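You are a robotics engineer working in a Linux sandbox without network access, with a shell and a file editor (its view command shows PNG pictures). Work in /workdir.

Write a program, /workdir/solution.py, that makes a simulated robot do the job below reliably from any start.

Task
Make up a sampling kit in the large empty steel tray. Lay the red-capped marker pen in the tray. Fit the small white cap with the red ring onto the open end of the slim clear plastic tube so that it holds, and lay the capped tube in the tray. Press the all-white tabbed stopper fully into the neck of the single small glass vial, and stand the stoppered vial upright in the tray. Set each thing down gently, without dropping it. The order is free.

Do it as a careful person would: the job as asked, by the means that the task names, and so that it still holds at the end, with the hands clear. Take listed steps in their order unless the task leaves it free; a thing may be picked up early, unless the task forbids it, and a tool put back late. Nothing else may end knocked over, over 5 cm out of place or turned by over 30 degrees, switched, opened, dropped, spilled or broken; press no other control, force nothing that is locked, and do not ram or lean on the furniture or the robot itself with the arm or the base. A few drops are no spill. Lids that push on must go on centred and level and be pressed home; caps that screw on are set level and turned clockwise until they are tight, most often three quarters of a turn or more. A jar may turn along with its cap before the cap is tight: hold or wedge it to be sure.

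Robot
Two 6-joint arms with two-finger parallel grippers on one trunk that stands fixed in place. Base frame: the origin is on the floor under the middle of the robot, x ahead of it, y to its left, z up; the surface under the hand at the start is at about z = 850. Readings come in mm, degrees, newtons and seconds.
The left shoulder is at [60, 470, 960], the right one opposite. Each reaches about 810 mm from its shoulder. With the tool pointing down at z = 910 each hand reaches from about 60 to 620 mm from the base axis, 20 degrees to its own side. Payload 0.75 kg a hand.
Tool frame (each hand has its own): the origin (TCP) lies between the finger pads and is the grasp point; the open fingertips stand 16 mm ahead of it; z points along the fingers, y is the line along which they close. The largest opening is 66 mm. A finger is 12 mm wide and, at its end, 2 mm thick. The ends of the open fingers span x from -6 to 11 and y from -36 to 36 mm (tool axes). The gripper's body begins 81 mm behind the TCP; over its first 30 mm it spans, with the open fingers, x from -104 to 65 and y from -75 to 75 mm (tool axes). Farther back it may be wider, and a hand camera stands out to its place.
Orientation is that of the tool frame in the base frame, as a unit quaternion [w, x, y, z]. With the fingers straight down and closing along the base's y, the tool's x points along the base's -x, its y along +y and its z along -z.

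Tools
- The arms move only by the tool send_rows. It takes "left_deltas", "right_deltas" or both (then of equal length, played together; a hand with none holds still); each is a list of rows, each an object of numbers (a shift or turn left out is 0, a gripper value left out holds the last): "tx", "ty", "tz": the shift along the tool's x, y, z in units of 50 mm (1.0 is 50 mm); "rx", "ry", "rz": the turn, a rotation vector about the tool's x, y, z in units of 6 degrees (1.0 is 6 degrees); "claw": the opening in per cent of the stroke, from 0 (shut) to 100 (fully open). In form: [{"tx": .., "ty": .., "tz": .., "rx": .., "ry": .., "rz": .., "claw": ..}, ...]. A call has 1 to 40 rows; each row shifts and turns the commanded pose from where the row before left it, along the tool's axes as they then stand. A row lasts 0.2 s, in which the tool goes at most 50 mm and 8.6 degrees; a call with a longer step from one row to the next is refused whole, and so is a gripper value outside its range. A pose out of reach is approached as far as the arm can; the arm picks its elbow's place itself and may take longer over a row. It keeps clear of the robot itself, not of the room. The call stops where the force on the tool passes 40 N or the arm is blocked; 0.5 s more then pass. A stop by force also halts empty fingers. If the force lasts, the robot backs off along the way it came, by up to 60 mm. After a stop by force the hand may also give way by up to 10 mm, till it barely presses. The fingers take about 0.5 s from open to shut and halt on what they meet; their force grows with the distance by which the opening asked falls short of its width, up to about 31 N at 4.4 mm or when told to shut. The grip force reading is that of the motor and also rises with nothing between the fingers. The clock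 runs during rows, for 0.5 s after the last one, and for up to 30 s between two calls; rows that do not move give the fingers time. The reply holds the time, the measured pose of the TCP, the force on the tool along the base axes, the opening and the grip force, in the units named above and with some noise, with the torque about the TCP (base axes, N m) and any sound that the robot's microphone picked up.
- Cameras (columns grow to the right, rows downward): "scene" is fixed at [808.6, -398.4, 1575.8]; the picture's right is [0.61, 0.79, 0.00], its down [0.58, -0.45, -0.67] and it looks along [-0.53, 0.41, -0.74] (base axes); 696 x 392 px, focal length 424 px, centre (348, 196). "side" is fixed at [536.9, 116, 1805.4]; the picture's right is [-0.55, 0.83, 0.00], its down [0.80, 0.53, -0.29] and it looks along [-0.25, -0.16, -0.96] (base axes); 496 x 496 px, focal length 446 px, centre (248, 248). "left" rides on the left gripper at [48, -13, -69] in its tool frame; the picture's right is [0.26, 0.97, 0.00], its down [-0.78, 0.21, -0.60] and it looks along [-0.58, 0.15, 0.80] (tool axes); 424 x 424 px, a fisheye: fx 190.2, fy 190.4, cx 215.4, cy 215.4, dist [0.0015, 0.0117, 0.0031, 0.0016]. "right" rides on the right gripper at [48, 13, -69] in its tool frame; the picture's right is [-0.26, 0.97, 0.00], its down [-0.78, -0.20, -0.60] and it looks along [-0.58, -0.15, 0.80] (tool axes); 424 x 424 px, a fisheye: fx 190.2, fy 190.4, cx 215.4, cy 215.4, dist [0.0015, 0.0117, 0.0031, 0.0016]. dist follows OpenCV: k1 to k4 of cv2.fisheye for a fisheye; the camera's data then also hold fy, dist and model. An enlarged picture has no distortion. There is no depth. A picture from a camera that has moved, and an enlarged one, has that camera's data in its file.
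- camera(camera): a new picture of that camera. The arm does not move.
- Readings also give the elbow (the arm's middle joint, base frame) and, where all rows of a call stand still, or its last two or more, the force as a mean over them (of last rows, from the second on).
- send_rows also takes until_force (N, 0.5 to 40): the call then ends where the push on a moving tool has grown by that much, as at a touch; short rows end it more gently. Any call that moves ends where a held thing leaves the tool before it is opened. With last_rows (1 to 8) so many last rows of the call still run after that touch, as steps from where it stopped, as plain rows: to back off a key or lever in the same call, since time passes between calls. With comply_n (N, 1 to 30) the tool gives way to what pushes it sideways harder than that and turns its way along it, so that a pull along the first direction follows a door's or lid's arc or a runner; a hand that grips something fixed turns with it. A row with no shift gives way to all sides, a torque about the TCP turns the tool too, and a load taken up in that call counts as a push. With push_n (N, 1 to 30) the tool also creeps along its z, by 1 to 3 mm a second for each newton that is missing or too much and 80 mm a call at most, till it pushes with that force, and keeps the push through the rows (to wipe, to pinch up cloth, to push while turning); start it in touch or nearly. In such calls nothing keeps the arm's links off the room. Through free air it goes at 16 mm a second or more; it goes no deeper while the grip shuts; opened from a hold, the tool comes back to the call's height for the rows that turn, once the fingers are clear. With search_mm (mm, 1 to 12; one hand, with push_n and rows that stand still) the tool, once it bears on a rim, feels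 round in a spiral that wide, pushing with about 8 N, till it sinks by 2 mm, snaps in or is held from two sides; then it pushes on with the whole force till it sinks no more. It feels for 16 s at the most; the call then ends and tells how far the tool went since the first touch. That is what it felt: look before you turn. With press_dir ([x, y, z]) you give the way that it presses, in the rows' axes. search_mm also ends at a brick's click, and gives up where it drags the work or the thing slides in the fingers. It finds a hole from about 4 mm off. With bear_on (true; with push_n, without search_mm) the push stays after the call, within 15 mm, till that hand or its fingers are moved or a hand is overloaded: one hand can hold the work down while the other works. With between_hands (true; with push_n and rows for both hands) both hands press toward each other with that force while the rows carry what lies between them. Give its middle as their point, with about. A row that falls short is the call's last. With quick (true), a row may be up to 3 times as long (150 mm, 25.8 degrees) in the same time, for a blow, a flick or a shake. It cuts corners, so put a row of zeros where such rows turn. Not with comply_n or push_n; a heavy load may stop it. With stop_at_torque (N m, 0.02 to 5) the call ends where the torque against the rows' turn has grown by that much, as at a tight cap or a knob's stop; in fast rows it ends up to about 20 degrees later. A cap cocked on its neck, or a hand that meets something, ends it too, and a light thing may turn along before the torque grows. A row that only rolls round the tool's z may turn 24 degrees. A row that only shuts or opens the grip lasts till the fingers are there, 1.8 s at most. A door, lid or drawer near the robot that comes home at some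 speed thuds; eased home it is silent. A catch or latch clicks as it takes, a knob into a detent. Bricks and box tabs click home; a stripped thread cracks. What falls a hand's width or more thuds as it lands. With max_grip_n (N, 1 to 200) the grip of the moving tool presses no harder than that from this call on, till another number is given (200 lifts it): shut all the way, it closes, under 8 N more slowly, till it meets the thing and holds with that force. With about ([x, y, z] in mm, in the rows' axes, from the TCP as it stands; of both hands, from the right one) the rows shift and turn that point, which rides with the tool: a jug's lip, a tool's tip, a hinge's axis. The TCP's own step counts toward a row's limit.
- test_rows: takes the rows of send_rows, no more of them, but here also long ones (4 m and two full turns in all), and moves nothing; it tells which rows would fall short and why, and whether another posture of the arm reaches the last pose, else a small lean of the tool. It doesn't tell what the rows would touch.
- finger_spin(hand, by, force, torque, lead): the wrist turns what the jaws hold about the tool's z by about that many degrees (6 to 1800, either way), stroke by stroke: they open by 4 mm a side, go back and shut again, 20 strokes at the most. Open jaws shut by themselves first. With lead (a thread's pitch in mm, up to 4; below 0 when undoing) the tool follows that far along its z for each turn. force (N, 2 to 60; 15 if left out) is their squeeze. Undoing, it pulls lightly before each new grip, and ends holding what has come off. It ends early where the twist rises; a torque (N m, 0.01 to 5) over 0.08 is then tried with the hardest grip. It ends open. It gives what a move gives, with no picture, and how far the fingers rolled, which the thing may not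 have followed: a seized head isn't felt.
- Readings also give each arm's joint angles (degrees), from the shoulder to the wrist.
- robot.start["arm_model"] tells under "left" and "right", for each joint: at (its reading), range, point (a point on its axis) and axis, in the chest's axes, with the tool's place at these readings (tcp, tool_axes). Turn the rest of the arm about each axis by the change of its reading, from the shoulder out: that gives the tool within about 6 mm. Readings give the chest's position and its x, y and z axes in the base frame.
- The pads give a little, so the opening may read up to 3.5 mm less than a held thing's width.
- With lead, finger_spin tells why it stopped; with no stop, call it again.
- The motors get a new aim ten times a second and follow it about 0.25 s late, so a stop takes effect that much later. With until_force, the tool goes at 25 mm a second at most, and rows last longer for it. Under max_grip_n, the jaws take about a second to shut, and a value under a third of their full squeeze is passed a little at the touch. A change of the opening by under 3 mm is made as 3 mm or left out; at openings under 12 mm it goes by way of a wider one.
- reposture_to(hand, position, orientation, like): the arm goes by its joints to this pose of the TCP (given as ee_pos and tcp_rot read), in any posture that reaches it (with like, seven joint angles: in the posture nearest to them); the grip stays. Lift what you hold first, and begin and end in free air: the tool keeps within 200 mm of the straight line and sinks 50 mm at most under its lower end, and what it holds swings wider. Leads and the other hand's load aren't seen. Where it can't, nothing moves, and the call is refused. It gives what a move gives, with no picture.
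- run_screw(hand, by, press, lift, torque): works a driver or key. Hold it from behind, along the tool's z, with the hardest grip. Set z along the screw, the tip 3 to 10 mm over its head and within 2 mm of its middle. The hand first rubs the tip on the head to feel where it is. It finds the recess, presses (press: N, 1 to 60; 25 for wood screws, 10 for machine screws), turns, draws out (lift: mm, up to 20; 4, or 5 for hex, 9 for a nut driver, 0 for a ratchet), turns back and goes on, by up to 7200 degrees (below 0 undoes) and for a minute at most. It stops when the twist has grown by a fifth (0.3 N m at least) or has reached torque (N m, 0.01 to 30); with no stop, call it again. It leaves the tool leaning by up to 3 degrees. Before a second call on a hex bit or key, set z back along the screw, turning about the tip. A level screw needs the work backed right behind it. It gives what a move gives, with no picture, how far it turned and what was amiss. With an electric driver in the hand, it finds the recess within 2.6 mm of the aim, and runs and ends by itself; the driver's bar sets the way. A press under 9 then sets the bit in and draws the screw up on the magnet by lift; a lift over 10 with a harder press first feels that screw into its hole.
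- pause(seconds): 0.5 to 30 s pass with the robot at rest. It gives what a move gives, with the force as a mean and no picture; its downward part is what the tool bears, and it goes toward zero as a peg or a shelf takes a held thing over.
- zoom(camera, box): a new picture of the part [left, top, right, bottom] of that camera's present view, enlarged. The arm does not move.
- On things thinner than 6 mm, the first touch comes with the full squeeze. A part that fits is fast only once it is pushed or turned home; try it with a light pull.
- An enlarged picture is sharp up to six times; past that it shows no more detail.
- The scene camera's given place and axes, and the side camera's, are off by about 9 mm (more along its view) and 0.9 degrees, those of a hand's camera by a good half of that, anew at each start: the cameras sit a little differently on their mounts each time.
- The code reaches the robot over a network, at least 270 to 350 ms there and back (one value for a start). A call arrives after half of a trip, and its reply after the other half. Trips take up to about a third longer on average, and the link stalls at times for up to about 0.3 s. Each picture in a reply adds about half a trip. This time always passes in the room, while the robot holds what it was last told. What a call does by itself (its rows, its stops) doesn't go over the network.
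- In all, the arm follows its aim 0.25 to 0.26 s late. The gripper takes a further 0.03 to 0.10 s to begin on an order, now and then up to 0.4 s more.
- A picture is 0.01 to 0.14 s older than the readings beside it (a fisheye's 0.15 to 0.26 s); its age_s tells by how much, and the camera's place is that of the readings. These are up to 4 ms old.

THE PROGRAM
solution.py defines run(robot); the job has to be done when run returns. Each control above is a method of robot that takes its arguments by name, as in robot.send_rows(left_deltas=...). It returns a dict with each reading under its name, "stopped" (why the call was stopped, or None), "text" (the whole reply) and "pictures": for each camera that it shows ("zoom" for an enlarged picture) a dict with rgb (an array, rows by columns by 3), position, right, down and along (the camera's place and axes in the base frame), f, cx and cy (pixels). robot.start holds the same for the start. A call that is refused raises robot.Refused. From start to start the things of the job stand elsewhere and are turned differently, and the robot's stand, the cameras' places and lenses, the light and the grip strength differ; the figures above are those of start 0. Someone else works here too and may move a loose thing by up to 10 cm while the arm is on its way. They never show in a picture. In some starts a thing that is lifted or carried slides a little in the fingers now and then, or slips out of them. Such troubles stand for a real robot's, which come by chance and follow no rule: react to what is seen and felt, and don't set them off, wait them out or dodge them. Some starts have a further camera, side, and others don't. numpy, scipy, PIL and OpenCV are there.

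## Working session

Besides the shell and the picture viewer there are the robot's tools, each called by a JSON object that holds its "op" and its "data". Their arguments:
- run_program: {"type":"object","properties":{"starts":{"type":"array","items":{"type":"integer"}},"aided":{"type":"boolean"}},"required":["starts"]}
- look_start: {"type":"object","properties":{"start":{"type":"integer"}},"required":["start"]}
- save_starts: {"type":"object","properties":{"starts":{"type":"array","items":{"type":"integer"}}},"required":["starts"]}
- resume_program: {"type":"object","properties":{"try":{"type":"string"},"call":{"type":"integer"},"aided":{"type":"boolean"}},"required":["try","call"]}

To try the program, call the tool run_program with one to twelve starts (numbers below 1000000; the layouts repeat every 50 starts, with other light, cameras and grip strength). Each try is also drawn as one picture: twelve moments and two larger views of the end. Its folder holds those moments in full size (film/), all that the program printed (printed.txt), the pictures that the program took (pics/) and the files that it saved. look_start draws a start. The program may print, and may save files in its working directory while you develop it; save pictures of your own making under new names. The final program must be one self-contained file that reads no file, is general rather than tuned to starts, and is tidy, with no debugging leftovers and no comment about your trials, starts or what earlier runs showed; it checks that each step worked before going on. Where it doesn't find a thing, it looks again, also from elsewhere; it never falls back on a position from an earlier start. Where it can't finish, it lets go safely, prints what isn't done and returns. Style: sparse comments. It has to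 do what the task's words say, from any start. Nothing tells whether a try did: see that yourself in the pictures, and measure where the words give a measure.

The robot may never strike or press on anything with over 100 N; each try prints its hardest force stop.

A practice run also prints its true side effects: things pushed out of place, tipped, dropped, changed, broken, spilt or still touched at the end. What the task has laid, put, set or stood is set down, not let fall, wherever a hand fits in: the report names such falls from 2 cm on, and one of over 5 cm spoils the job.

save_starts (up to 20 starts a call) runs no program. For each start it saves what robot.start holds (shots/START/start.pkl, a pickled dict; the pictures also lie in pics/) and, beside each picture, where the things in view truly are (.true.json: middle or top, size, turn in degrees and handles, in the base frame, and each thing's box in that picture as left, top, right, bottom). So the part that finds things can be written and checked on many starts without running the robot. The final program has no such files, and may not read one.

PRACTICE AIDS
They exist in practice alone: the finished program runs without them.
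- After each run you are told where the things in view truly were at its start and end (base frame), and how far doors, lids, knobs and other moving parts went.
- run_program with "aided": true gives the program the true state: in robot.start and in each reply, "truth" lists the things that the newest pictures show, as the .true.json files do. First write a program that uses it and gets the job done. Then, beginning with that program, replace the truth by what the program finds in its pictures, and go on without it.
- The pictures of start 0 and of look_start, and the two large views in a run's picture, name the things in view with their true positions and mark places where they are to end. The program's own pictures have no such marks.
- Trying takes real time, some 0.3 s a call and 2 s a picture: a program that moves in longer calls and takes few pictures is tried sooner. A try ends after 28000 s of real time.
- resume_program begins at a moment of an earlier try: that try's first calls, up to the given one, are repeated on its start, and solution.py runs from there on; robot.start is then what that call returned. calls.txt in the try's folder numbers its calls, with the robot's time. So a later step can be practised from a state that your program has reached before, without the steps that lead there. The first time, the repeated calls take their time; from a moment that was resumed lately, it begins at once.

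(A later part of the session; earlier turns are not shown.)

{"op": "run_program", "data": {"starts": [900012,1003,20407,31115,42018,53322,64426,75510]}}

```text
start 900012: the program ran to its end; ended at 1129 s after 475 calls; force stops 0; side effects: none; picture: runs/043_start900012/film.png
truly, at the start (base frame, mm): marker pen middle [287.0, 225.0, 859.0], turned -99.0 degrees; steel instrument tray top [429.0, -113.0, 851.0], turned -118.0 degrees; plastic reservoir tube middle [348.0, 72.0, 859.0], turned -91.0 degrees; white tabbed stopper middle [261.0, -91.0, 860.0], turned 61.0 degrees; vial neck top [350.0, -285.0, 882.0], turned -68.0 degrees; empty glass vial middle [350.0, -285.0, 872.0], turned -68.0 degrees; red-ringed cap middle [300.0, -50.0, 864.0], turned -90.0 degrees; steel instrument tray middle [429.0, -113.0, 861.0], turned -118.0 degrees
truly, at the end (base frame, mm): marker pen middle [451.0, -115.0, 860.0], turned 61.0 degrees; steel instrument tray top [429.0, -113.0, 851.0], turned -118.0 degrees; plastic reservoir tube middle [407.0, -110.0, 861.0], turned 154.0 degrees; white tabbed stopper middle [393.0, -180.0, 894.0], turned 6.0 degrees; vial neck top [393.0, -180.0, 884.0], turned -44.0 degrees; empty glass vial middle [393.0, -180.0, 874.0], turned -44.0 degrees; steel instrument tray middle [429.0, -113.0, 861.0], turned -118.0 degrees; red-ringed cap middle [434.0, -57.0, 862.0], turned -24.0 degrees
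truly, parts that move: lab balance side door slides from 0 (shut) to 108 (open) mm: 0 at the start, 0 to 0 on the way, 0 at the end; lab balance tare button slides from 0 (shut) to 2 (open) mm: -0 at the start, -0 to -0 on the way, -0 at the end; front carton flap turns from 0 (shut) to 180 (open) degrees: 104 at the start, 104 to 104 on the way, 104 at the end; top drawer slides from 0 (shut) to 455 (open) mm: 0 at the start, 0 to 0 on the way, 0 at the end; second drawer slides from 0 (shut) to 455 (open) mm: 0 at the start, 0 to 0 on the way, 0 at the end
The kit is made up.

start 1003: the program ran to its end; ended at 1330 s after 539 calls; force stops 0; side effects: none; picture: runs/043_start1003/film.png
truly, at the start (base frame, mm): marker pen middle [440.0, 155.0, 859.0], turned -9.0 degrees; steel instrument tray top [515.0, 5.0, 851.0], turned -8.0 degrees; plastic reservoir tube middle [298.0, 72.0, 859.0], turned -91.0 degrees; white tabbed stopper middle [248.0, -263.0, 860.0], turned 17.0 degrees; vial neck top [463.0, -173.0, 882.0], turned -117.0 degrees; empty glass vial middle [463.0, -173.0, 872.0], turned -117.0 degrees; red-ringed cap middle [250.0, -50.0, 864.0], turned -90.0 degrees; steel instrument tray middle [515.0, 5.0, 861.0], turned -8.0 degrees
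truly, at the end (base frame, mm): marker pen middle [527.0, 25.0, 860.0], turned -9.0 degrees; steel instrument tray top [515.0, 5.0, 851.0], turned -8.0 degrees; plastic reservoir tube middle [499.0, -21.0, 861.0], turned -100.0 degrees; white tabbed stopper middle [576.0, -28.0, 894.0], turned 87.0 degrees; vial neck top [576.0, -29.0, 884.0], turned -79.0 degrees; empty glass vial middle [576.0, -29.0, 874.0], turned -79.0 degrees
truly, parts that move: lab balance tare button slides from 0 (shut) to 2 (open) mm: -0 at the start, -0 to -0 on the way, -0 at the end; lab balance side door slides from 0 (shut) to 108 (open) mm: 0 at the start, 0 to 0 on the way, 0 at the end; back carton flap turns from 0 (shut) to 180 (open) degrees: 104 at the start, 104 to 104 on the way, 104 at the end; front carton flap turns from 0 (shut) to 180 (open) degrees: 104 at the start, 104 to 104 on the way, 104 at the end
The kit is made up.

start 20407: the program ran to its end; ended at 1338 s after 543 calls; force stops 0; side effects: none; picture: runs/043_start20407/film.png
truly, at the start (base frame, mm): marker pen middle [233.0, 206.0, 859.0], turned -119.0 degrees; steel instrument tray top [464.0, -89.0, 851.0], turned 88.0 degrees; plastic reservoir tube middle [298.0, 72.0, 859.0], turned -91.0 degrees; white tabbed stopper middle [275.0, -314.0, 860.0], turned 69.0 degrees; vial neck top [412.0, -277.0, 882.0], turned 9.0 degrees; empty glass vial middle [412.0, -277.0, 872.0], turned 9.0 degrees; red-ringed cap middle [250.0, -50.0, 864.0], turned -90.0 degrees; steel instrument tray middle [464.0, -89.0, 861.0], turned 88.0 degrees; front carton flap middle [747.0, -410.0, 1168.0], turned to 104.0 degrees (shut 0.0, open 180.0)
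truly, at the end (base frame, mm): marker pen middle [448.0, -92.0, 860.0], turned 83.0 degrees; steel instrument tray top [464.0, -89.0, 851.0], turned 88.0 degrees; plastic reservoir tube middle [490.0, -117.0, 861.0], turned 175.0 degrees; white tabbed stopper middle [485.0, -21.0, 894.0], turned 75.0 degrees; vial neck top [485.0, -21.0, 884.0], turned 8.0 degrees; empty glass vial middle [485.0, -21.0, 874.0], turned 8.0 degrees; steel instrument tray middle [464.0, -89.0, 861.0], turned 88.0 degrees
truly, parts that move: front carton flap turns from 0 (shut) to 180 (open) degrees: 104 at the start, 104 to 104 on the way, 104 at the end; lab balance tare button slides from 0 (shut) to 2 (open) mm: -0 at the start, -0 to -0 on the way, -0 at the end; lab balance side door slides from 0 (shut) to 108 (open) mm: 0 at the start, 0 to 0 on the way, 0 at the end; second drawer slides from 0 (shut) to 455 (open) mm: 0 at the start, 0 to 0 on the way, 0 at the end; third drawer slides from 0 (shut) to 455 (open) mm: 0 at the start, 0 to 0 on the way, 0 at the end
Starting over: the marker is not where it was.
Starting over: the marker is not where it was.
The kit is made up.

start 31115: the program ran to its end; ended at 1165 s after 467 calls; force stops 0; side effects: none; picture: runs/043_start31115/film.png
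truly, at the start (base frame, mm): marker pen middle [457.0, 210.0, 859.0], turned -137.0 degrees; steel instrument tray top [506.0, -24.0, 851.0], turned -178.0 degrees; plastic reservoir tube middle [298.0, 72.0, 859.0], turned -91.0 degrees; white tabbed stopper middle [298.0, -59.0, 860.0], turned -20.0 degrees; vial neck top [313.0, -156.0, 882.0], turned 51.0 degrees; empty glass vial middle [313.0, -156.0, 872.0], turned 51.0 degrees; red-ringed cap middle [250.0, -50.0, 864.0], turned -90.0 degrees; steel instrument tray middle [506.0, -24.0, 861.0], turned -178.0 degrees
truly, at the end (base frame, mm): marker pen middle [492.0, -43.0, 860.0], turned 9.0 degrees; steel instrument tray top [506.0, -24.0, 851.0], turned -178.0 degrees; plastic reservoir tube middle [499.0, -5.0, 861.0], turned -84.0 degrees; white tabbed stopper middle [579.0, -45.0, 894.0], turned -131.0 degrees; vial neck top [580.0, -45.0, 884.0], turned -51.0 degrees; empty glass vial middle [580.0, -45.0, 874.0], turned -51.0 degrees
truly, parts that move: lab balance tare button slides from 0 (shut) to 2 (open) mm: -0 at the start, -0 to -0 on the way, -0 at the end; top drawer slides from 0 (shut) to 455 (open) mm: 0 at the start, 0 to 0 on the way, 0 at the end; lab balance side door slides from 0 (shut) to 108 (open) mm: 0 at the start, 0 to 0 on the way, 0 at the end; second drawer slides from 0 (shut) to 455 (open) mm: 0 at the start, 0 to 0 on the way, 0 at the end; front carton flap turns from 0 (shut) to 180 (open) degrees: 104 at the start, 104 to 104 on the way, 104 at the end; back carton flap turns from 0 (shut) to 180 (open) degrees: 104 at the start, 104 to 104 on the way, 104 at the end; third drawer slides from 0 (shut) to 455 (open) mm: 0 at the start, 0 to 0 on the way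, 0 at the end
The kit is made up.

start 42018: the program ran to its end; ended at 1134 s after 450 calls; force stops 0; side effects: none; picture: runs/043_start42018/film.png
truly, at the start (base frame, mm): marker pen middle [412.0, 122.0, 859.0], turned -9.0 degrees; steel instrument tray top [485.0, -52.0, 851.0], turned 119.0 degrees; plastic reservoir tube middle [298.0, 72.0, 859.0], turned -91.0 degrees; white tabbed stopper middle [348.0, -258.0, 860.0], turned 91.0 degrees; vial neck top [255.0, -257.0, 882.0], turned -102.0 degrees; empty glass vial middle [255.0, -257.0, 872.0], turned -102.0 degrees; red-ringed cap middle [250.0, -50.0, 864.0], turned -90.0 degrees; steel instrument tray middle [485.0, -52.0, 861.0], turned 119.0 degrees; lab balance tare button middle [691.0, 170.0, 911.0], slid to -0.0 (shut 0.0, open 2.0)
truly, at the end (base frame, mm): marker pen middle [500.0, -26.0, 860.0], turned -56.0 degrees; steel instrument tray top [484.0, -53.0, 851.0], turned 119.0 degrees; plastic reservoir tube middle [461.0, -64.0, 861.0], turned 29.0 degrees; white tabbed stopper middle [523.0, -108.0, 894.0], turned 116.0 degrees; vial neck top [523.0, -108.0, 884.0], turned -88.0 degrees; empty glass vial middle [523.0, -108.0, 874.0], turned -88.0 degrees; red-ringed cap middle [490.0, -116.0, 862.0], turned 28.0 degrees
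truly, parts that move: lab balance tare button slides from 0 (shut) to 2 (open) mm: -0 at the start, -0 to -0 on the way, -0 at the end; lab balance side door slides from 0 (shut) to 108 (open) mm: 0 at the start, 0 to 0 on the way, 0 at the end; front carton flap turns from 0 (shut) to 180 (open) degrees: 104 at the start, 104 to 104 on the way, 104 at the end; back carton flap turns from 0 (shut) to 180 (open) degrees: 104 at the start, 104 to 104 on the way, 104 at the end
The kit is made up.

start 53322: the program ran to its end; ended at 1096 s after 445 calls; force stops 0; side effects: none; picture: runs/043_start53322/film.png
truly, at the start (base frame, mm): marker pen middle [506.0, 141.0, 859.0], turned 11.0 degrees; steel instrument tray top [433.0, -194.0, 851.0], turned -180.0 degrees; plastic reservoir tube middle [298.0, 22.0, 859.0], turned -91.0 degrees; white tabbed stopper middle [352.0, -296.0, 860.0], turned 146.0 degrees; vial neck top [220.0, -178.0, 882.0], turned -118.0 degrees; empty glass vial middle [220.0, -178.0, 872.0], turned -118.0 degrees; red-ringed cap middle [250.0, -100.0, 864.0], turned -90.0 degrees; steel instrument tray middle [433.0, -194.0, 861.0], turned -180.0 degrees; lab balance tare button middle [691.0, 120.0, 911.0], slid to -0.0 (shut 0.0, open 2.0)
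truly, at the end (base frame, mm): marker pen middle [422.0, -170.0, 860.0], turned -178.0 degrees; steel instrument tray top [433.0, -194.0, 851.0], turned -180.0 degrees; plastic reservoir tube middle [415.0, -214.0, 861.0], turned 93.0 degrees; white tabbed stopper middle [506.0, -190.0, 894.0], turned 119.0 degrees; vial neck top [506.0, -190.0, 884.0], turned -168.0 degrees; empty glass vial middle [506.0, -190.0, 874.0], turned -168.0 degrees; steel instrument tray middle [433.0, -194.0, 861.0], turned -180.0 degrees; red-ringed cap middle [474.0, -210.0, 862.0], turned -84.0 degrees
truly, parts that move: lab balance tare button slides from 0 (shut) to 2 (open) mm: -0 at the start, -0 to -0 on the way, -0 at the end; second drawer slides from 0 (shut) to 455 (open) mm: 0 at the start, 0 to 0 on the way, 0 at the end; lab balance side door slides from 0 (shut) to 108 (open) mm: 0 at the start, 0 to 0 on the way, 0 at the end; front carton flap turns from 0 (shut) to 180 (open) degrees: 104 at the start, 104 to 104 on the way, 104 at the end; back carton flap turns from 0 (shut) to 180 (open) degrees: 104 at the start, 104 to 104 on the way, 104 at the end; third drawer slides from 0 (shut) to 455 (open) mm: 0 at the start, 0 to 0 on the way, 0 at the end
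The kit is made up.

start 64426: the program ran to its end; ended at 1094 s after 443 calls; force stops 0; side effects: none; picture: runs/043_start64426/film.png
truly, at the start (base frame, mm): marker pen middle [249.0, 275.0, 859.0], turned -147.0 degrees; steel instrument tray top [517.0, 68.0, 851.0], turned 178.0 degrees; plastic reservoir tube middle [298.0, 122.0, 859.0], turned -91.0 degrees; white tabbed stopper middle [217.0, -68.0, 860.0], turned -66.0 degrees; vial neck top [355.0, -201.0, 882.0], turned -27.0 degrees; empty glass vial middle [355.0, -201.0, 872.0], turned -27.0 degrees; red-ringed cap middle [250.0, 0.0, 864.0], turned -90.0 degrees; steel instrument tray middle [517.0, 68.0, 861.0], turned 178.0 degrees; lab balance tare button middle [691.0, 220.0, 911.0], slid to -0.0 (shut 0.0, open 2.0)
truly, at the end (base frame, mm): marker pen middle [521.0, 87.0, 860.0], turned -7.0 degrees; steel instrument tray top [517.0, 68.0, 851.0], turned 178.0 degrees; plastic reservoir tube middle [506.0, 41.0, 861.0], turned -98.0 degrees; white tabbed stopper middle [583.0, 46.0, 894.0], turned -18.0 degrees; vial neck top [584.0, 45.0, 884.0], turned 33.0 degrees; empty glass vial middle [584.0, 45.0, 874.0], turned 33.0 degrees; red-ringed cap middle [447.0, 49.0, 862.0], turned -99.0 degrees
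truly, parts that move: lab balance tare button slides from 0 (shut) to 2 (open) mm: -0 at the start, -0 to -0 on the way, -0 at the end; lab balance side door slides from 0 (shut) to 108 (open) mm: 0 at the start, 0 to 0 on the way, 0 at the end; front carton flap turns from 0 (shut) to 180 (open) degrees: 104 at the start, 104 to 104 on the way, 104 at the end; third drawer slides from 0 (shut) to 455 (open) mm: 0 at the start, 0 to 0 on the way, 0 at the end; second drawer slides from 0 (shut) to 455 (open) mm: 0 at the start, 0 to 0 on the way, 0 at the end
The kit is made up.

start 75510: the program ran to its end; ended at 1085 s after 418 calls; force stops 0; side effects: none; picture: runs/043_start75510/film.png
truly, at the start (base frame, mm): marker pen middle [345.0, 169.0, 859.0], turned 166.0 degrees; steel instrument tray top [476.0, -1.0, 851.0], turned 97.0 degrees; plastic reservoir tube middle [298.0, 72.0, 859.0], turned -91.0 degrees; white tabbed stopper middle [267.0, -252.0, 860.0], turned 5.0 degrees; vial neck top [264.0, -135.0, 882.0], turned -167.0 degrees; empty glass vial middle [264.0, -135.0, 872.0], turned -167.0 degrees; red-ringed cap middle [250.0, -50.0, 864.0], turned -90.0 degrees; steel instrument tray middle [476.0, -1.0, 861.0], turned 97.0 degrees
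truly, at the end (base frame, mm): marker pen middle [451.0, 6.0, 860.0], turned 94.0 degrees; steel instrument tray top [476.0, 0.0, 851.0], turned 97.0 degrees; plastic reservoir tube middle [500.0, 16.0, 861.0], turned -161.0 degrees; white tabbed stopper middle [488.0, -68.0, 894.0], turned 1.0 degrees; vial neck top [488.0, -68.0, 884.0], turned -170.0 degrees; empty glass vial middle [488.0, -68.0, 874.0], turned -170.0 degrees; red-ringed cap middle [481.0, 72.0, 862.0], turned 21.0 degrees
truly, parts that move: lab balance tare button slides from 0 (shut) to 2 (open) mm: -0 at the start, -0 to -0 on the way, -0 at the end; lab balance side door slides from 0 (shut) to 108 (open) mm: 0 at the start, 0 to 0 on the way, 0 at the end; second drawer slides from 0 (shut) to 455 (open) mm: 0 at the start, 0 to 0 on the way, 0 at the end; third drawer slides from 0 (shut) to 455 (open) mm: 0 at the start, 0 to 0 on the way, 0 at the end
The kit is made up.
```

View /workdir/v/fin043.png

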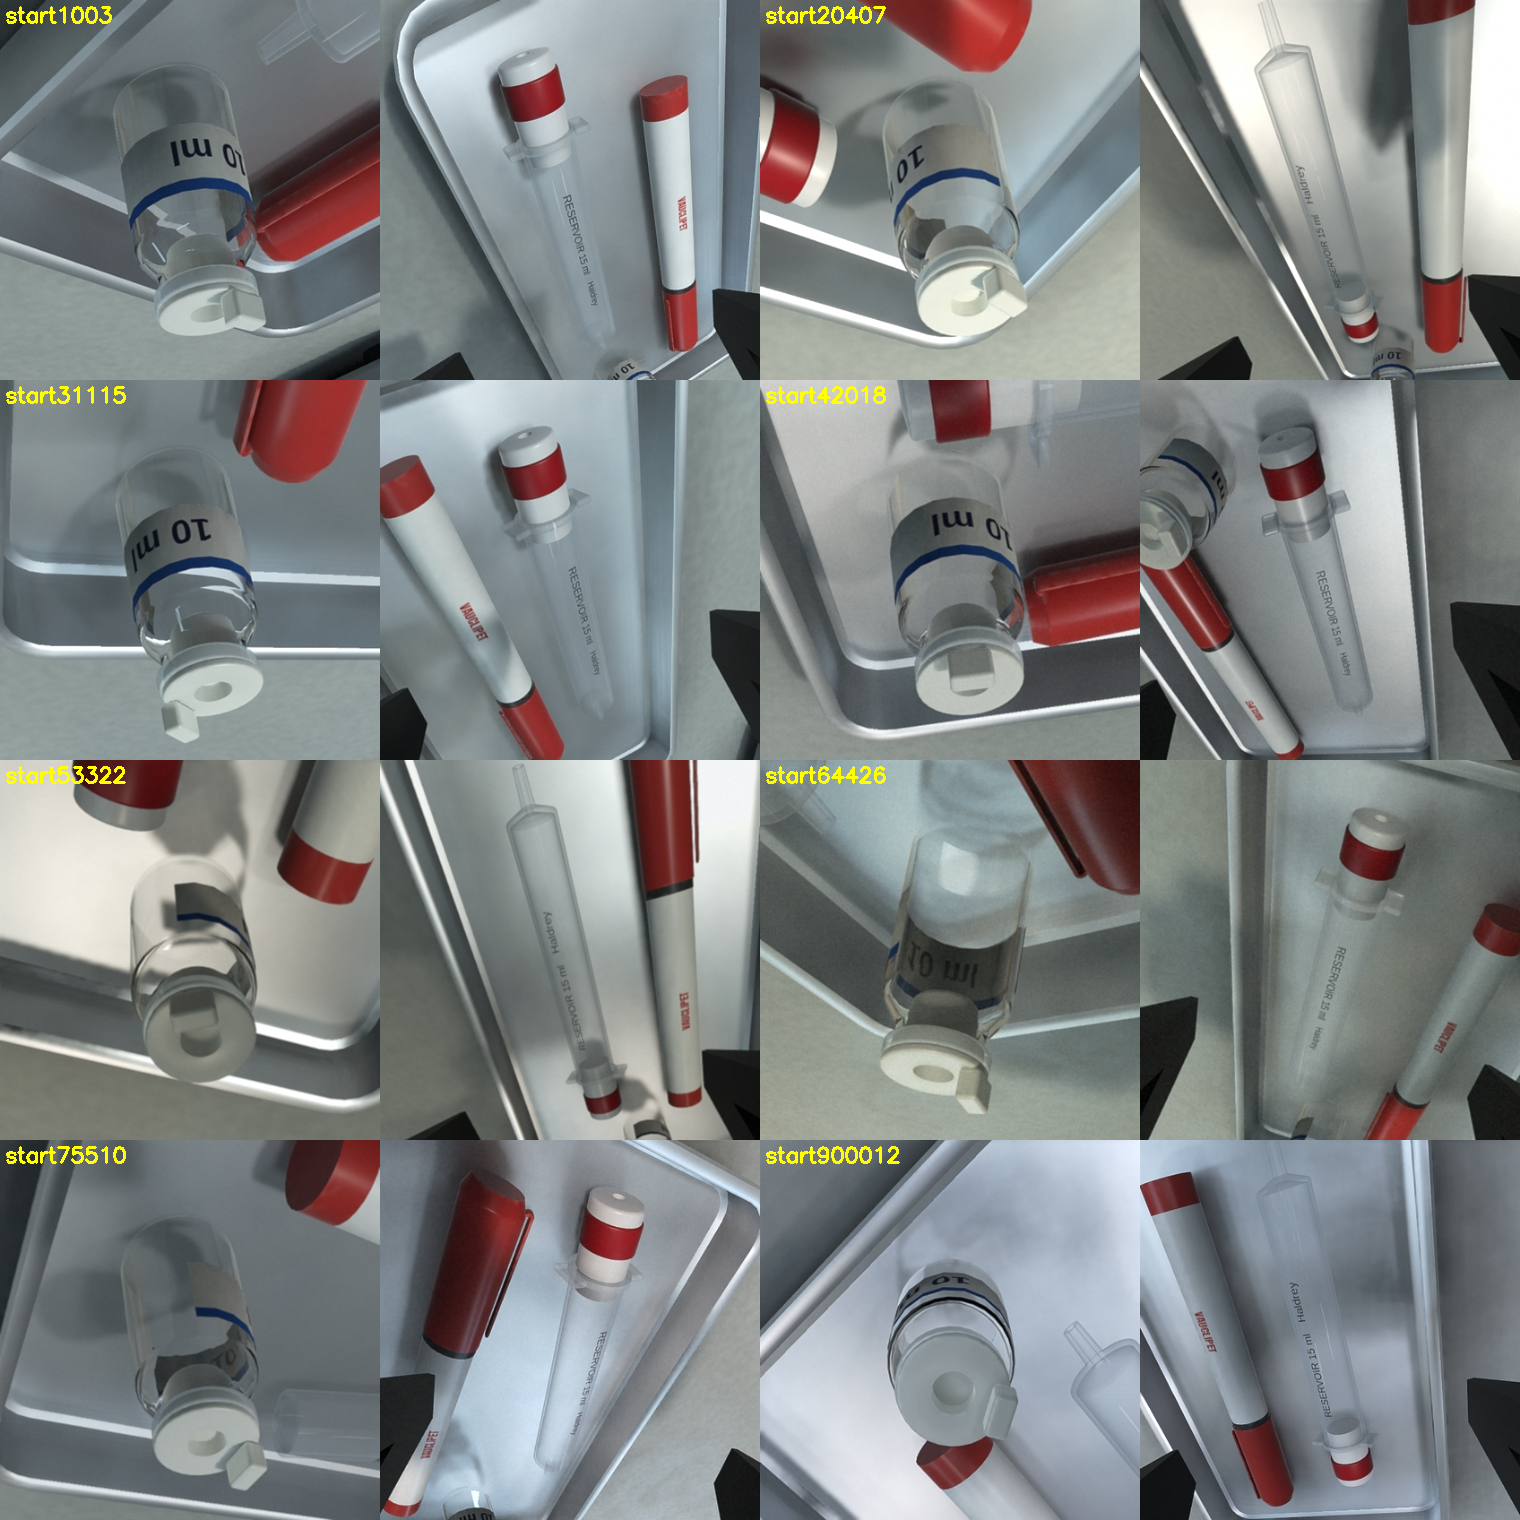

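View /workdir/v/seq043.png

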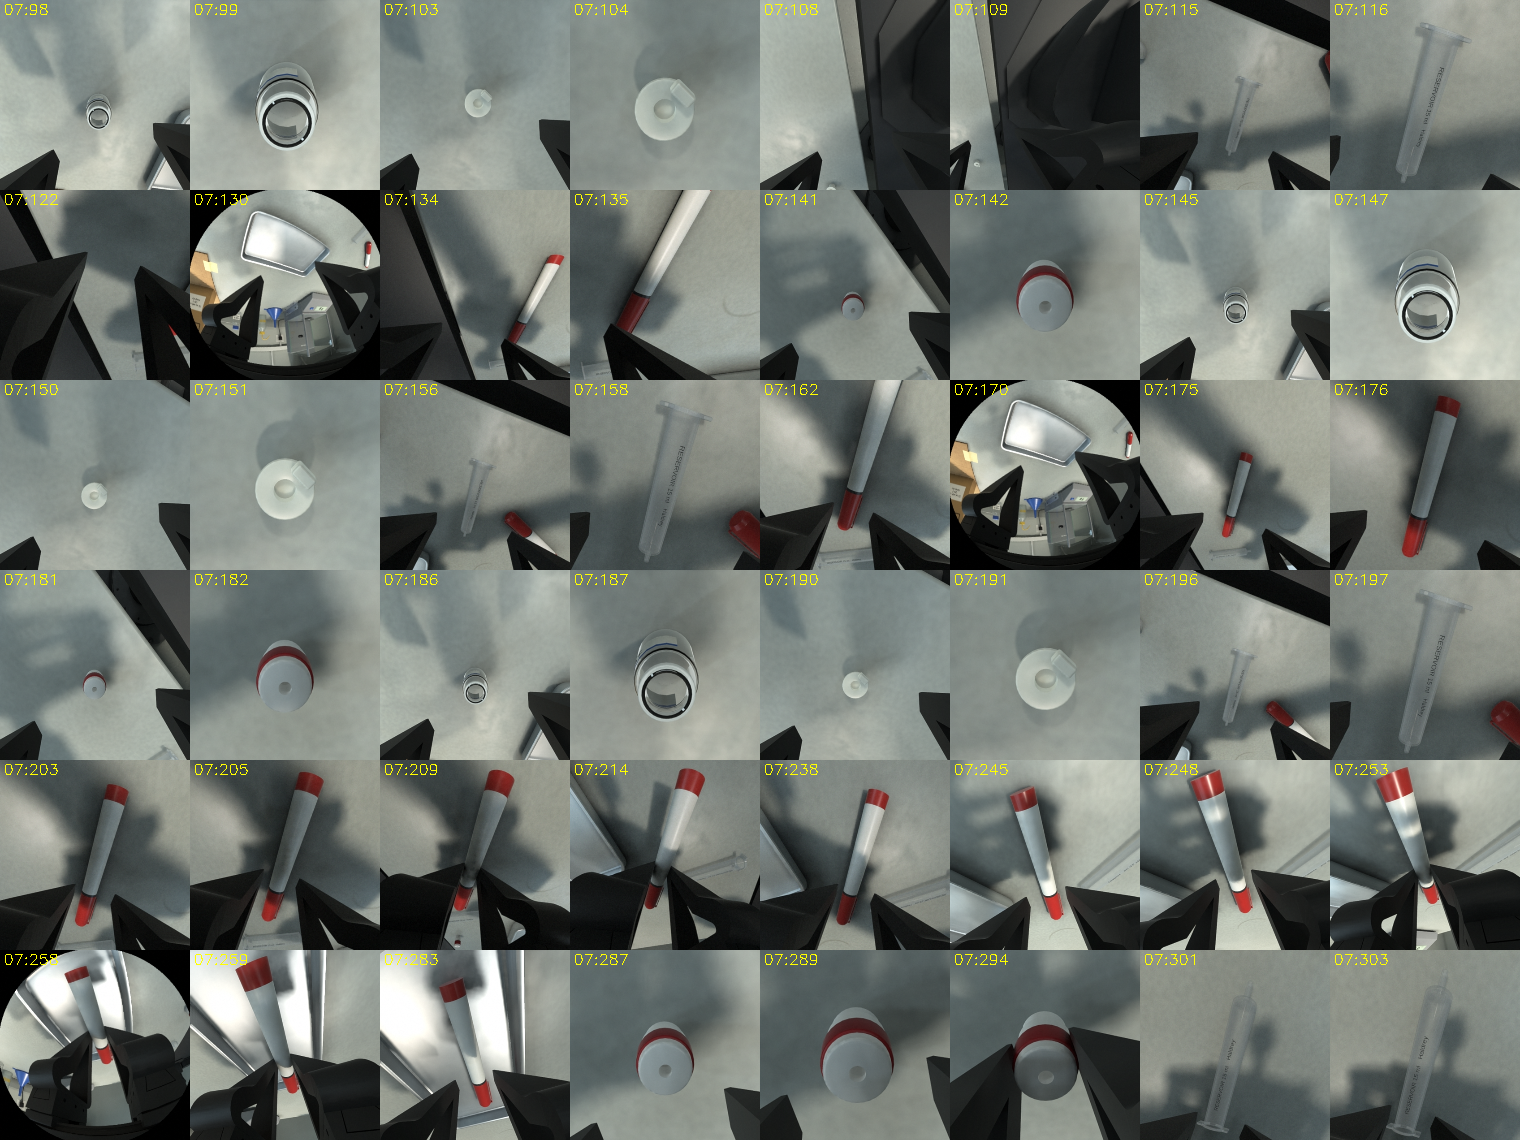

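{"op": "run_program", "data": {"starts": [86640,97735,108814,219927,330044,441119,552231,663302]}}

```text
start 86640: the program ran to its end; ended at 1148 s after 455 calls; force stops 0; side effects: none; picture: runs/044_start86640/film.png
truly, at the start (base frame, mm): marker pen middle [385.0, 202.0, 859.0], turned -127.0 degrees; steel instrument tray top [589.0, -30.0, 851.0], turned -12.0 degrees; plastic reservoir tube middle [348.0, 72.0, 859.0], turned -91.0 degrees; white tabbed stopper middle [343.0, -262.0, 860.0], turned -102.0 degrees; vial neck top [387.0, -222.0, 882.0], turned -52.0 degrees; empty glass vial middle [387.0, -222.0, 872.0], turned -52.0 degrees; red-ringed cap middle [300.0, -50.0, 864.0], turned -90.0 degrees; steel instrument tray middle [589.0, -30.0, 861.0], turned -12.0 degrees
truly, at the end (base frame, mm): marker pen middle [588.0, -22.0, 860.0], turned -25.0 degrees; steel instrument tray top [588.0, -30.0, 851.0], turned -12.0 degrees; plastic reservoir tube middle [550.0, -44.0, 861.0], turned 69.0 degrees; white tabbed stopper middle [643.0, -77.0, 894.0], turned 21.0 degrees; vial neck top [644.0, -77.0, 884.0], turned 59.0 degrees; empty glass vial middle [644.0, -77.0, 874.0], turned 59.0 degrees
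truly, parts that move: lab balance side door slides from 0 (shut) to 108 (open) mm: 0 at the start, 0 to 0 on the way, 0 at the end; lab balance tare button slides from 0 (shut) to 2 (open) mm: -0 at the start, -0 to -0 on the way, -0 at the end; front carton flap turns from 0 (shut) to 180 (open) degrees: 104 at the start, 104 to 104 on the way, 104 at the end
The kit is made up.

start 97735: the program ran to its end; ended at 1138 s after 471 calls; force stops 0; side effects: none; picture: runs/044_start97735/film.png
truly, at the start (base frame, mm): marker pen middle [520.0, 196.0, 859.0], turned -20.0 degrees; steel instrument tray top [544.0, -150.0, 851.0], turned -79.0 degrees; plastic reservoir tube middle [348.0, 22.0, 859.0], turned -91.0 degrees; white tabbed stopper middle [339.0, -197.0, 860.0], turned -67.0 degrees; vial neck top [432.0, -275.0, 882.0], turned 119.0 degrees; empty glass vial middle [432.0, -275.0, 872.0], turned 119.0 degrees; red-ringed cap middle [300.0, -100.0, 864.0], turned -90.0 degrees; steel instrument tray middle [544.0, -150.0, 861.0], turned -79.0 degrees
truly, at the end (base frame, mm): marker pen middle [522.0, -164.0, 860.0], turned -78.0 degrees; steel instrument tray top [544.0, -150.0, 851.0], turned -79.0 degrees; plastic reservoir tube middle [572.0, -151.0, 861.0], turned 14.0 degrees; white tabbed stopper middle [539.0, -82.0, 894.0], turned -128.0 degrees; vial neck top [539.0, -82.0, 884.0], turned 82.0 degrees; empty glass vial middle [539.0, -82.0, 874.0], turned 82.0 degrees; red-ringed cap middle [587.0, -208.0, 862.0], turned -165.0 degrees; steel instrument tray middle [544.0, -150.0, 861.0], turned -79.0 degrees
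truly, parts that move: lab balance tare button slides from 0 (shut) to 2 (open) mm: -0 at the start, -0 to -0 on the way, -0 at the end; lab balance side door slides from 0 (shut) to 108 (open) mm: 0 at the start, 0 to 0 on the way, 0 at the end; front carton flap turns from 0 (shut) to 180 (open) degrees: 104 at the start, 104 to 104 on the way, 104 at the end
The kit is made up.

start 108814: the program ran to its end; ended at 1100 s after 444 calls; force stops 0; side effects: none; picture: runs/044_start108814/film.png
truly, at the start (base frame, mm): marker pen middle [387.0, 320.0, 859.0], turned 71.0 degrees; steel instrument tray top [464.0, -40.0, 851.0], turned 180.0 degrees; plastic reservoir tube middle [298.0, 122.0, 859.0], turned -91.0 degrees; white tabbed stopper middle [243.0, -99.0, 860.0], turned -99.0 degrees; vial neck top [451.0, -185.0, 882.0], turned 124.0 degrees; empty glass vial middle [451.0, -185.0, 872.0], turned 124.0 degrees; red-ringed cap middle [250.0, 0.0, 864.0], turned -90.0 degrees; steel instrument tray middle [464.0, -40.0, 861.0], turned 180.0 degrees
truly, at the end (base frame, mm): marker pen middle [461.0, -61.0, 860.0], turned 7.0 degrees; steel instrument tray top [464.0, -40.0, 851.0], turned 180.0 degrees; plastic reservoir tube middle [461.0, -19.0, 861.0], turned -91.0 degrees; white tabbed stopper middle [537.0, -23.0, 894.0], turned -70.0 degrees; vial neck top [537.0, -23.0, 884.0], turned 145.0 degrees; empty glass vial middle [537.0, -23.0, 874.0], turned 145.0 degrees
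truly, parts that move: lab balance tare button slides from 0 (shut) to 2 (open) mm: -0 at the start, -0 to -0 on the way, -0 at the end; lab balance side door slides from 0 (shut) to 108 (open) mm: 0 at the start, 0 to 0 on the way, 0 at the end; front carton flap turns from 0 (shut) to 180 (open) degrees: 104 at the start, 104 to 104 on the way, 104 at the end; back carton flap turns from 0 (shut) to 180 (open) degrees: 104 at the start, 104 to 104 on the way, 104 at the end
The kit is made up.

start 219927: the program ran to its end; ended at 1164 s after 483 calls; force stops 0; side effects: none; picture: runs/044_start219927/film.png
truly, at the start (base frame, mm): marker pen middle [481.0, 96.0, 859.0], turned -159.0 degrees; steel instrument tray top [500.0, -173.0, 851.0], turned 150.0 degrees; plastic reservoir tube middle [298.0, 22.0, 859.0], turned -91.0 degrees; white tabbed stopper middle [314.0, -235.0, 860.0], turned -9.0 degrees; vial neck top [298.0, -112.0, 882.0], turned 173.0 degrees; empty glass vial middle [298.0, -112.0, 872.0], turned 173.0 degrees; red-ringed cap middle [250.0, -100.0, 864.0], turned -90.0 degrees; steel instrument tray middle [500.0, -173.0, 861.0], turned 150.0 degrees; lab balance tare button middle [691.0, 120.0, 911.0], slid to -0.0 (shut 0.0, open 2.0)
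truly, at the end (base frame, mm): marker pen middle [487.0, -189.0, 860.0], turned -30.0 degrees; steel instrument tray top [500.0, -173.0, 851.0], turned 150.0 degrees; plastic reservoir tube middle [498.0, -146.0, 861.0], turned 60.0 degrees; white tabbed stopper middle [570.0, -203.0, 894.0], turned -65.0 degrees; vial neck top [570.0, -204.0, 884.0], turned 102.0 degrees; empty glass vial middle [570.0, -204.0, 874.0], turned 102.0 degrees; steel instrument tray middle [500.0, -173.0, 861.0], turned 150.0 degrees; red-ringed cap middle [549.0, -175.0, 862.0], turned 59.0 degrees
truly, parts that move: lab balance tare button slides from 0 (shut) to 2 (open) mm: -0 at the start, -0 to -0 on the way, -0 at the end; lab balance side door slides from 0 (shut) to 108 (open) mm: 0 at the start, 0 to 0 on the way, 0 at the end; front carton flap turns from 0 (shut) to 180 (open) degrees: 104 at the start, 104 to 104 on the way, 104 at the end; back carton flap turns from 0 (shut) to 180 (open) degrees: 104 at the start, 104 to 104 on the way, 104 at the end
The kit is made up.

start 330044: the program ran to its end; ended at 1211 s after 489 calls; force stops 0; side effects: none; picture: runs/044_start330044/film.png
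truly, at the start (base frame, mm): marker pen middle [441.0, 108.0, 859.0], turned -164.0 degrees; steel instrument tray top [513.0, -152.0, 851.0], turned 129.0 degrees; plastic reservoir tube middle [298.0, 72.0, 859.0], turned -91.0 degrees; white tabbed stopper middle [261.0, -248.0, 860.0], turned 170.0 degrees; vial neck top [356.0, -138.0, 882.0], turned 154.0 degrees; empty glass vial middle [356.0, -138.0, 872.0], turned 154.0 degrees; steel instrument tray middle [513.0, -152.0, 861.0], turned 129.0 degrees; red-ringed cap middle [250.0, -50.0, 864.0], turned -90.0 degrees
truly, at the end (base frame, mm): marker pen middle [505.0, -175.0, 860.0], turned 130.0 degrees; steel instrument tray top [513.0, -152.0, 851.0], turned 129.0 degrees; plastic reservoir tube middle [543.0, -146.0, 861.0], turned -142.0 degrees; white tabbed stopper middle [469.0, -96.0, 894.0], turned 27.0 degrees; vial neck top [469.0, -96.0, 884.0], turned 6.0 degrees; empty glass vial middle [469.0, -96.0, 874.0], turned 6.0 degrees; steel instrument tray middle [513.0, -152.0, 861.0], turned 129.0 degrees; red-ringed cap middle [506.0, -100.0, 862.0], turned 42.0 degrees
truly, parts that move: lab balance tare button slides from 0 (shut) to 2 (open) mm: -0 at the start, -0 to -0 on the way, -0 at the end; lab balance side door slides from 0 (shut) to 108 (open) mm: 0 at the start, 0 to 0 on the way, 0 at the end; second drawer slides from 0 (shut) to 455 (open) mm: 0 at the start, 0 to 0 on the way, 0 at the end; front carton flap turns from 0 (shut) to 180 (open) degrees: 104 at the start, 104 to 104 on the way, 104 at the end
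The kit is made up.

start 441119: the program ran to its end; ended at 2870 s after 978 calls; force stops 0; side effects: none; picture: runs/044_start441119/film.png
truly, at the start (base frame, mm): marker pen middle [404.0, 264.0, 859.0], turned -126.0 degrees; steel instrument tray top [553.0, -39.0, 851.0], turned 67.0 degrees; plastic reservoir tube middle [298.0, 72.0, 859.0], turned -91.0 degrees; white tabbed stopper middle [256.0, -98.0, 860.0], turned 1.0 degrees; vial neck top [381.0, -264.0, 882.0], turned 34.0 degrees; empty glass vial middle [381.0, -264.0, 872.0], turned 34.0 degrees; red-ringed cap middle [250.0, -50.0, 864.0], turned -90.0 degrees; steel instrument tray middle [553.0, -39.0, 861.0], turned 67.0 degrees
truly, at the end (base frame, mm): marker pen middle [534.0, -45.0, 860.0], turned -126.0 degrees; steel instrument tray top [553.0, -39.0, 851.0], turned 67.0 degrees; plastic reservoir tube middle [574.0, -60.0, 861.0], turned -30.0 degrees; white tabbed stopper middle [550.0, 34.0, 894.0], turned 12.0 degrees; vial neck top [549.0, 33.0, 884.0], turned 77.0 degrees; empty glass vial middle [549.0, 33.0, 874.0], turned 77.0 degrees; red-ringed cap middle [545.0, -111.0, 862.0], turned -34.0 degrees
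truly, parts that move: lab balance tare button slides from 0 (shut) to 2 (open) mm: -0 at the start, -0 to -0 on the way, -0 at the end; lab balance side door slides from 0 (shut) to 108 (open) mm: 0 at the start, 0 to 0 on the way, 0 at the end; front carton flap turns from 0 (shut) to 180 (open) degrees: 104 at the start, 104 to 104 on the way, 104 at the end; back carton flap turns from 0 (shut) to 180 (open) degrees: 104 at the start, 104 to 104 on the way, 104 at the end
Starting over: the tube did not touch down where it should.
Starting over: the tube is not to be seen.
Starting over: the tube is not where it was.
The kit is made up.

start 552231: the program ran to its end; ended at 1080 s after 437 calls; force stops 0; side effects: none; picture: runs/044_start552231/film.png
truly, at the start (base frame, mm): marker pen middle [440.0, 223.0, 859.0], turned 83.0 degrees; steel instrument tray top [500.0, -3.0, 851.0], turned -80.0 degrees; plastic reservoir tube middle [298.0, 72.0, 859.0], turned -91.0 degrees; white tabbed stopper middle [313.0, -219.0, 860.0], turned -130.0 degrees; vial neck top [301.0, -55.0, 882.0], turned -106.0 degrees; empty glass vial middle [301.0, -55.0, 872.0], turned -106.0 degrees; red-ringed cap middle [250.0, -50.0, 864.0], turned -90.0 degrees; steel instrument tray middle [500.0, -3.0, 861.0], turned -80.0 degrees
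truly, at the end (base frame, mm): marker pen middle [470.0, 4.0, 860.0], turned 96.0 degrees; steel instrument tray top [499.0, -3.0, 851.0], turned -80.0 degrees; plastic reservoir tube middle [525.0, 11.0, 861.0], turned -162.0 degrees; white tabbed stopper middle [512.0, -64.0, 894.0], turned -106.0 degrees; vial neck top [511.0, -63.0, 884.0], turned -146.0 degrees; empty glass vial middle [511.0, -63.0, 874.0], turned -146.0 degrees
truly, parts that move: lab balance tare button slides from 0 (shut) to 2 (open) mm: -0 at the start, -0 to -0 on the way, -0 at the end; lab balance side door slides from 0 (shut) to 108 (open) mm: 0 at the start, 0 to 0 on the way, 0 at the end; second drawer slides from 0 (shut) to 455 (open) mm: 0 at the start, 0 to 0 on the way, 0 at the end; front carton flap turns from 0 (shut) to 180 (open) degrees: 104 at the start, 104 to 104 on the way, 104 at the end; third drawer slides from 0 (shut) to 455 (open) mm: 0 at the start, 0 to 0 on the way, 0 at the end
The kit is made up.

start 663302: the program ran to its end; ended at 1170 s after 479 calls; force stops 0; side effects: none; picture: runs/044_start663302/film.png
truly, at the start (base frame, mm): marker pen middle [369.0, 187.0, 859.0], turned 74.0 degrees; steel instrument tray top [543.0, -82.0, 851.0], turned -178.0 degrees; plastic reservoir tube middle [298.0, 22.0, 859.0], turned -91.0 degrees; white tabbed stopper middle [209.0, -147.0, 860.0], turned -162.0 degrees; vial neck top [485.0, -190.0, 882.0], turned 76.0 degrees; empty glass vial middle [485.0, -190.0, 872.0], turned 76.0 degrees; red-ringed cap middle [250.0, -100.0, 864.0], turned -90.0 degrees; steel instrument tray middle [543.0, -82.0, 861.0], turned -178.0 degrees; lab balance tare button middle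 [691.0, 120.0, 911.0], slid to -0.0 (shut 0.0, open 2.0)
truly, at the end (base frame, mm): marker pen middle [544.0, -100.0, 860.0], turned 8.0 degrees; steel instrument tray top [543.0, -82.0, 851.0], turned -178.0 degrees; plastic reservoir tube middle [549.0, -59.0, 861.0], turned -87.0 degrees; white tabbed stopper middle [465.0, -83.0, 894.0], turned 138.0 degrees; vial neck top [464.0, -83.0, 884.0], turned 47.0 degrees; empty glass vial middle [464.0, -83.0, 874.0], turned 47.0 degrees
truly, parts that move: lab balance tare button slides from 0 (shut) to 2 (open) mm: -0 at the start, -0 to -0 on the way, -0 at the end; lab balance side door slides from 0 (shut) to 108 (open) mm: 0 at the start, 0 to 0 on the way, 0 at the end; front carton flap turns from 0 (shut) to 180 (open) degrees: 104 at the start, 104 to 104 on the way, 104 at the end; second drawer slides from 0 (shut) to 455 (open) mm: 0 at the start, 0 to 0 on the way, 0 at the end
The kit is made up.
```

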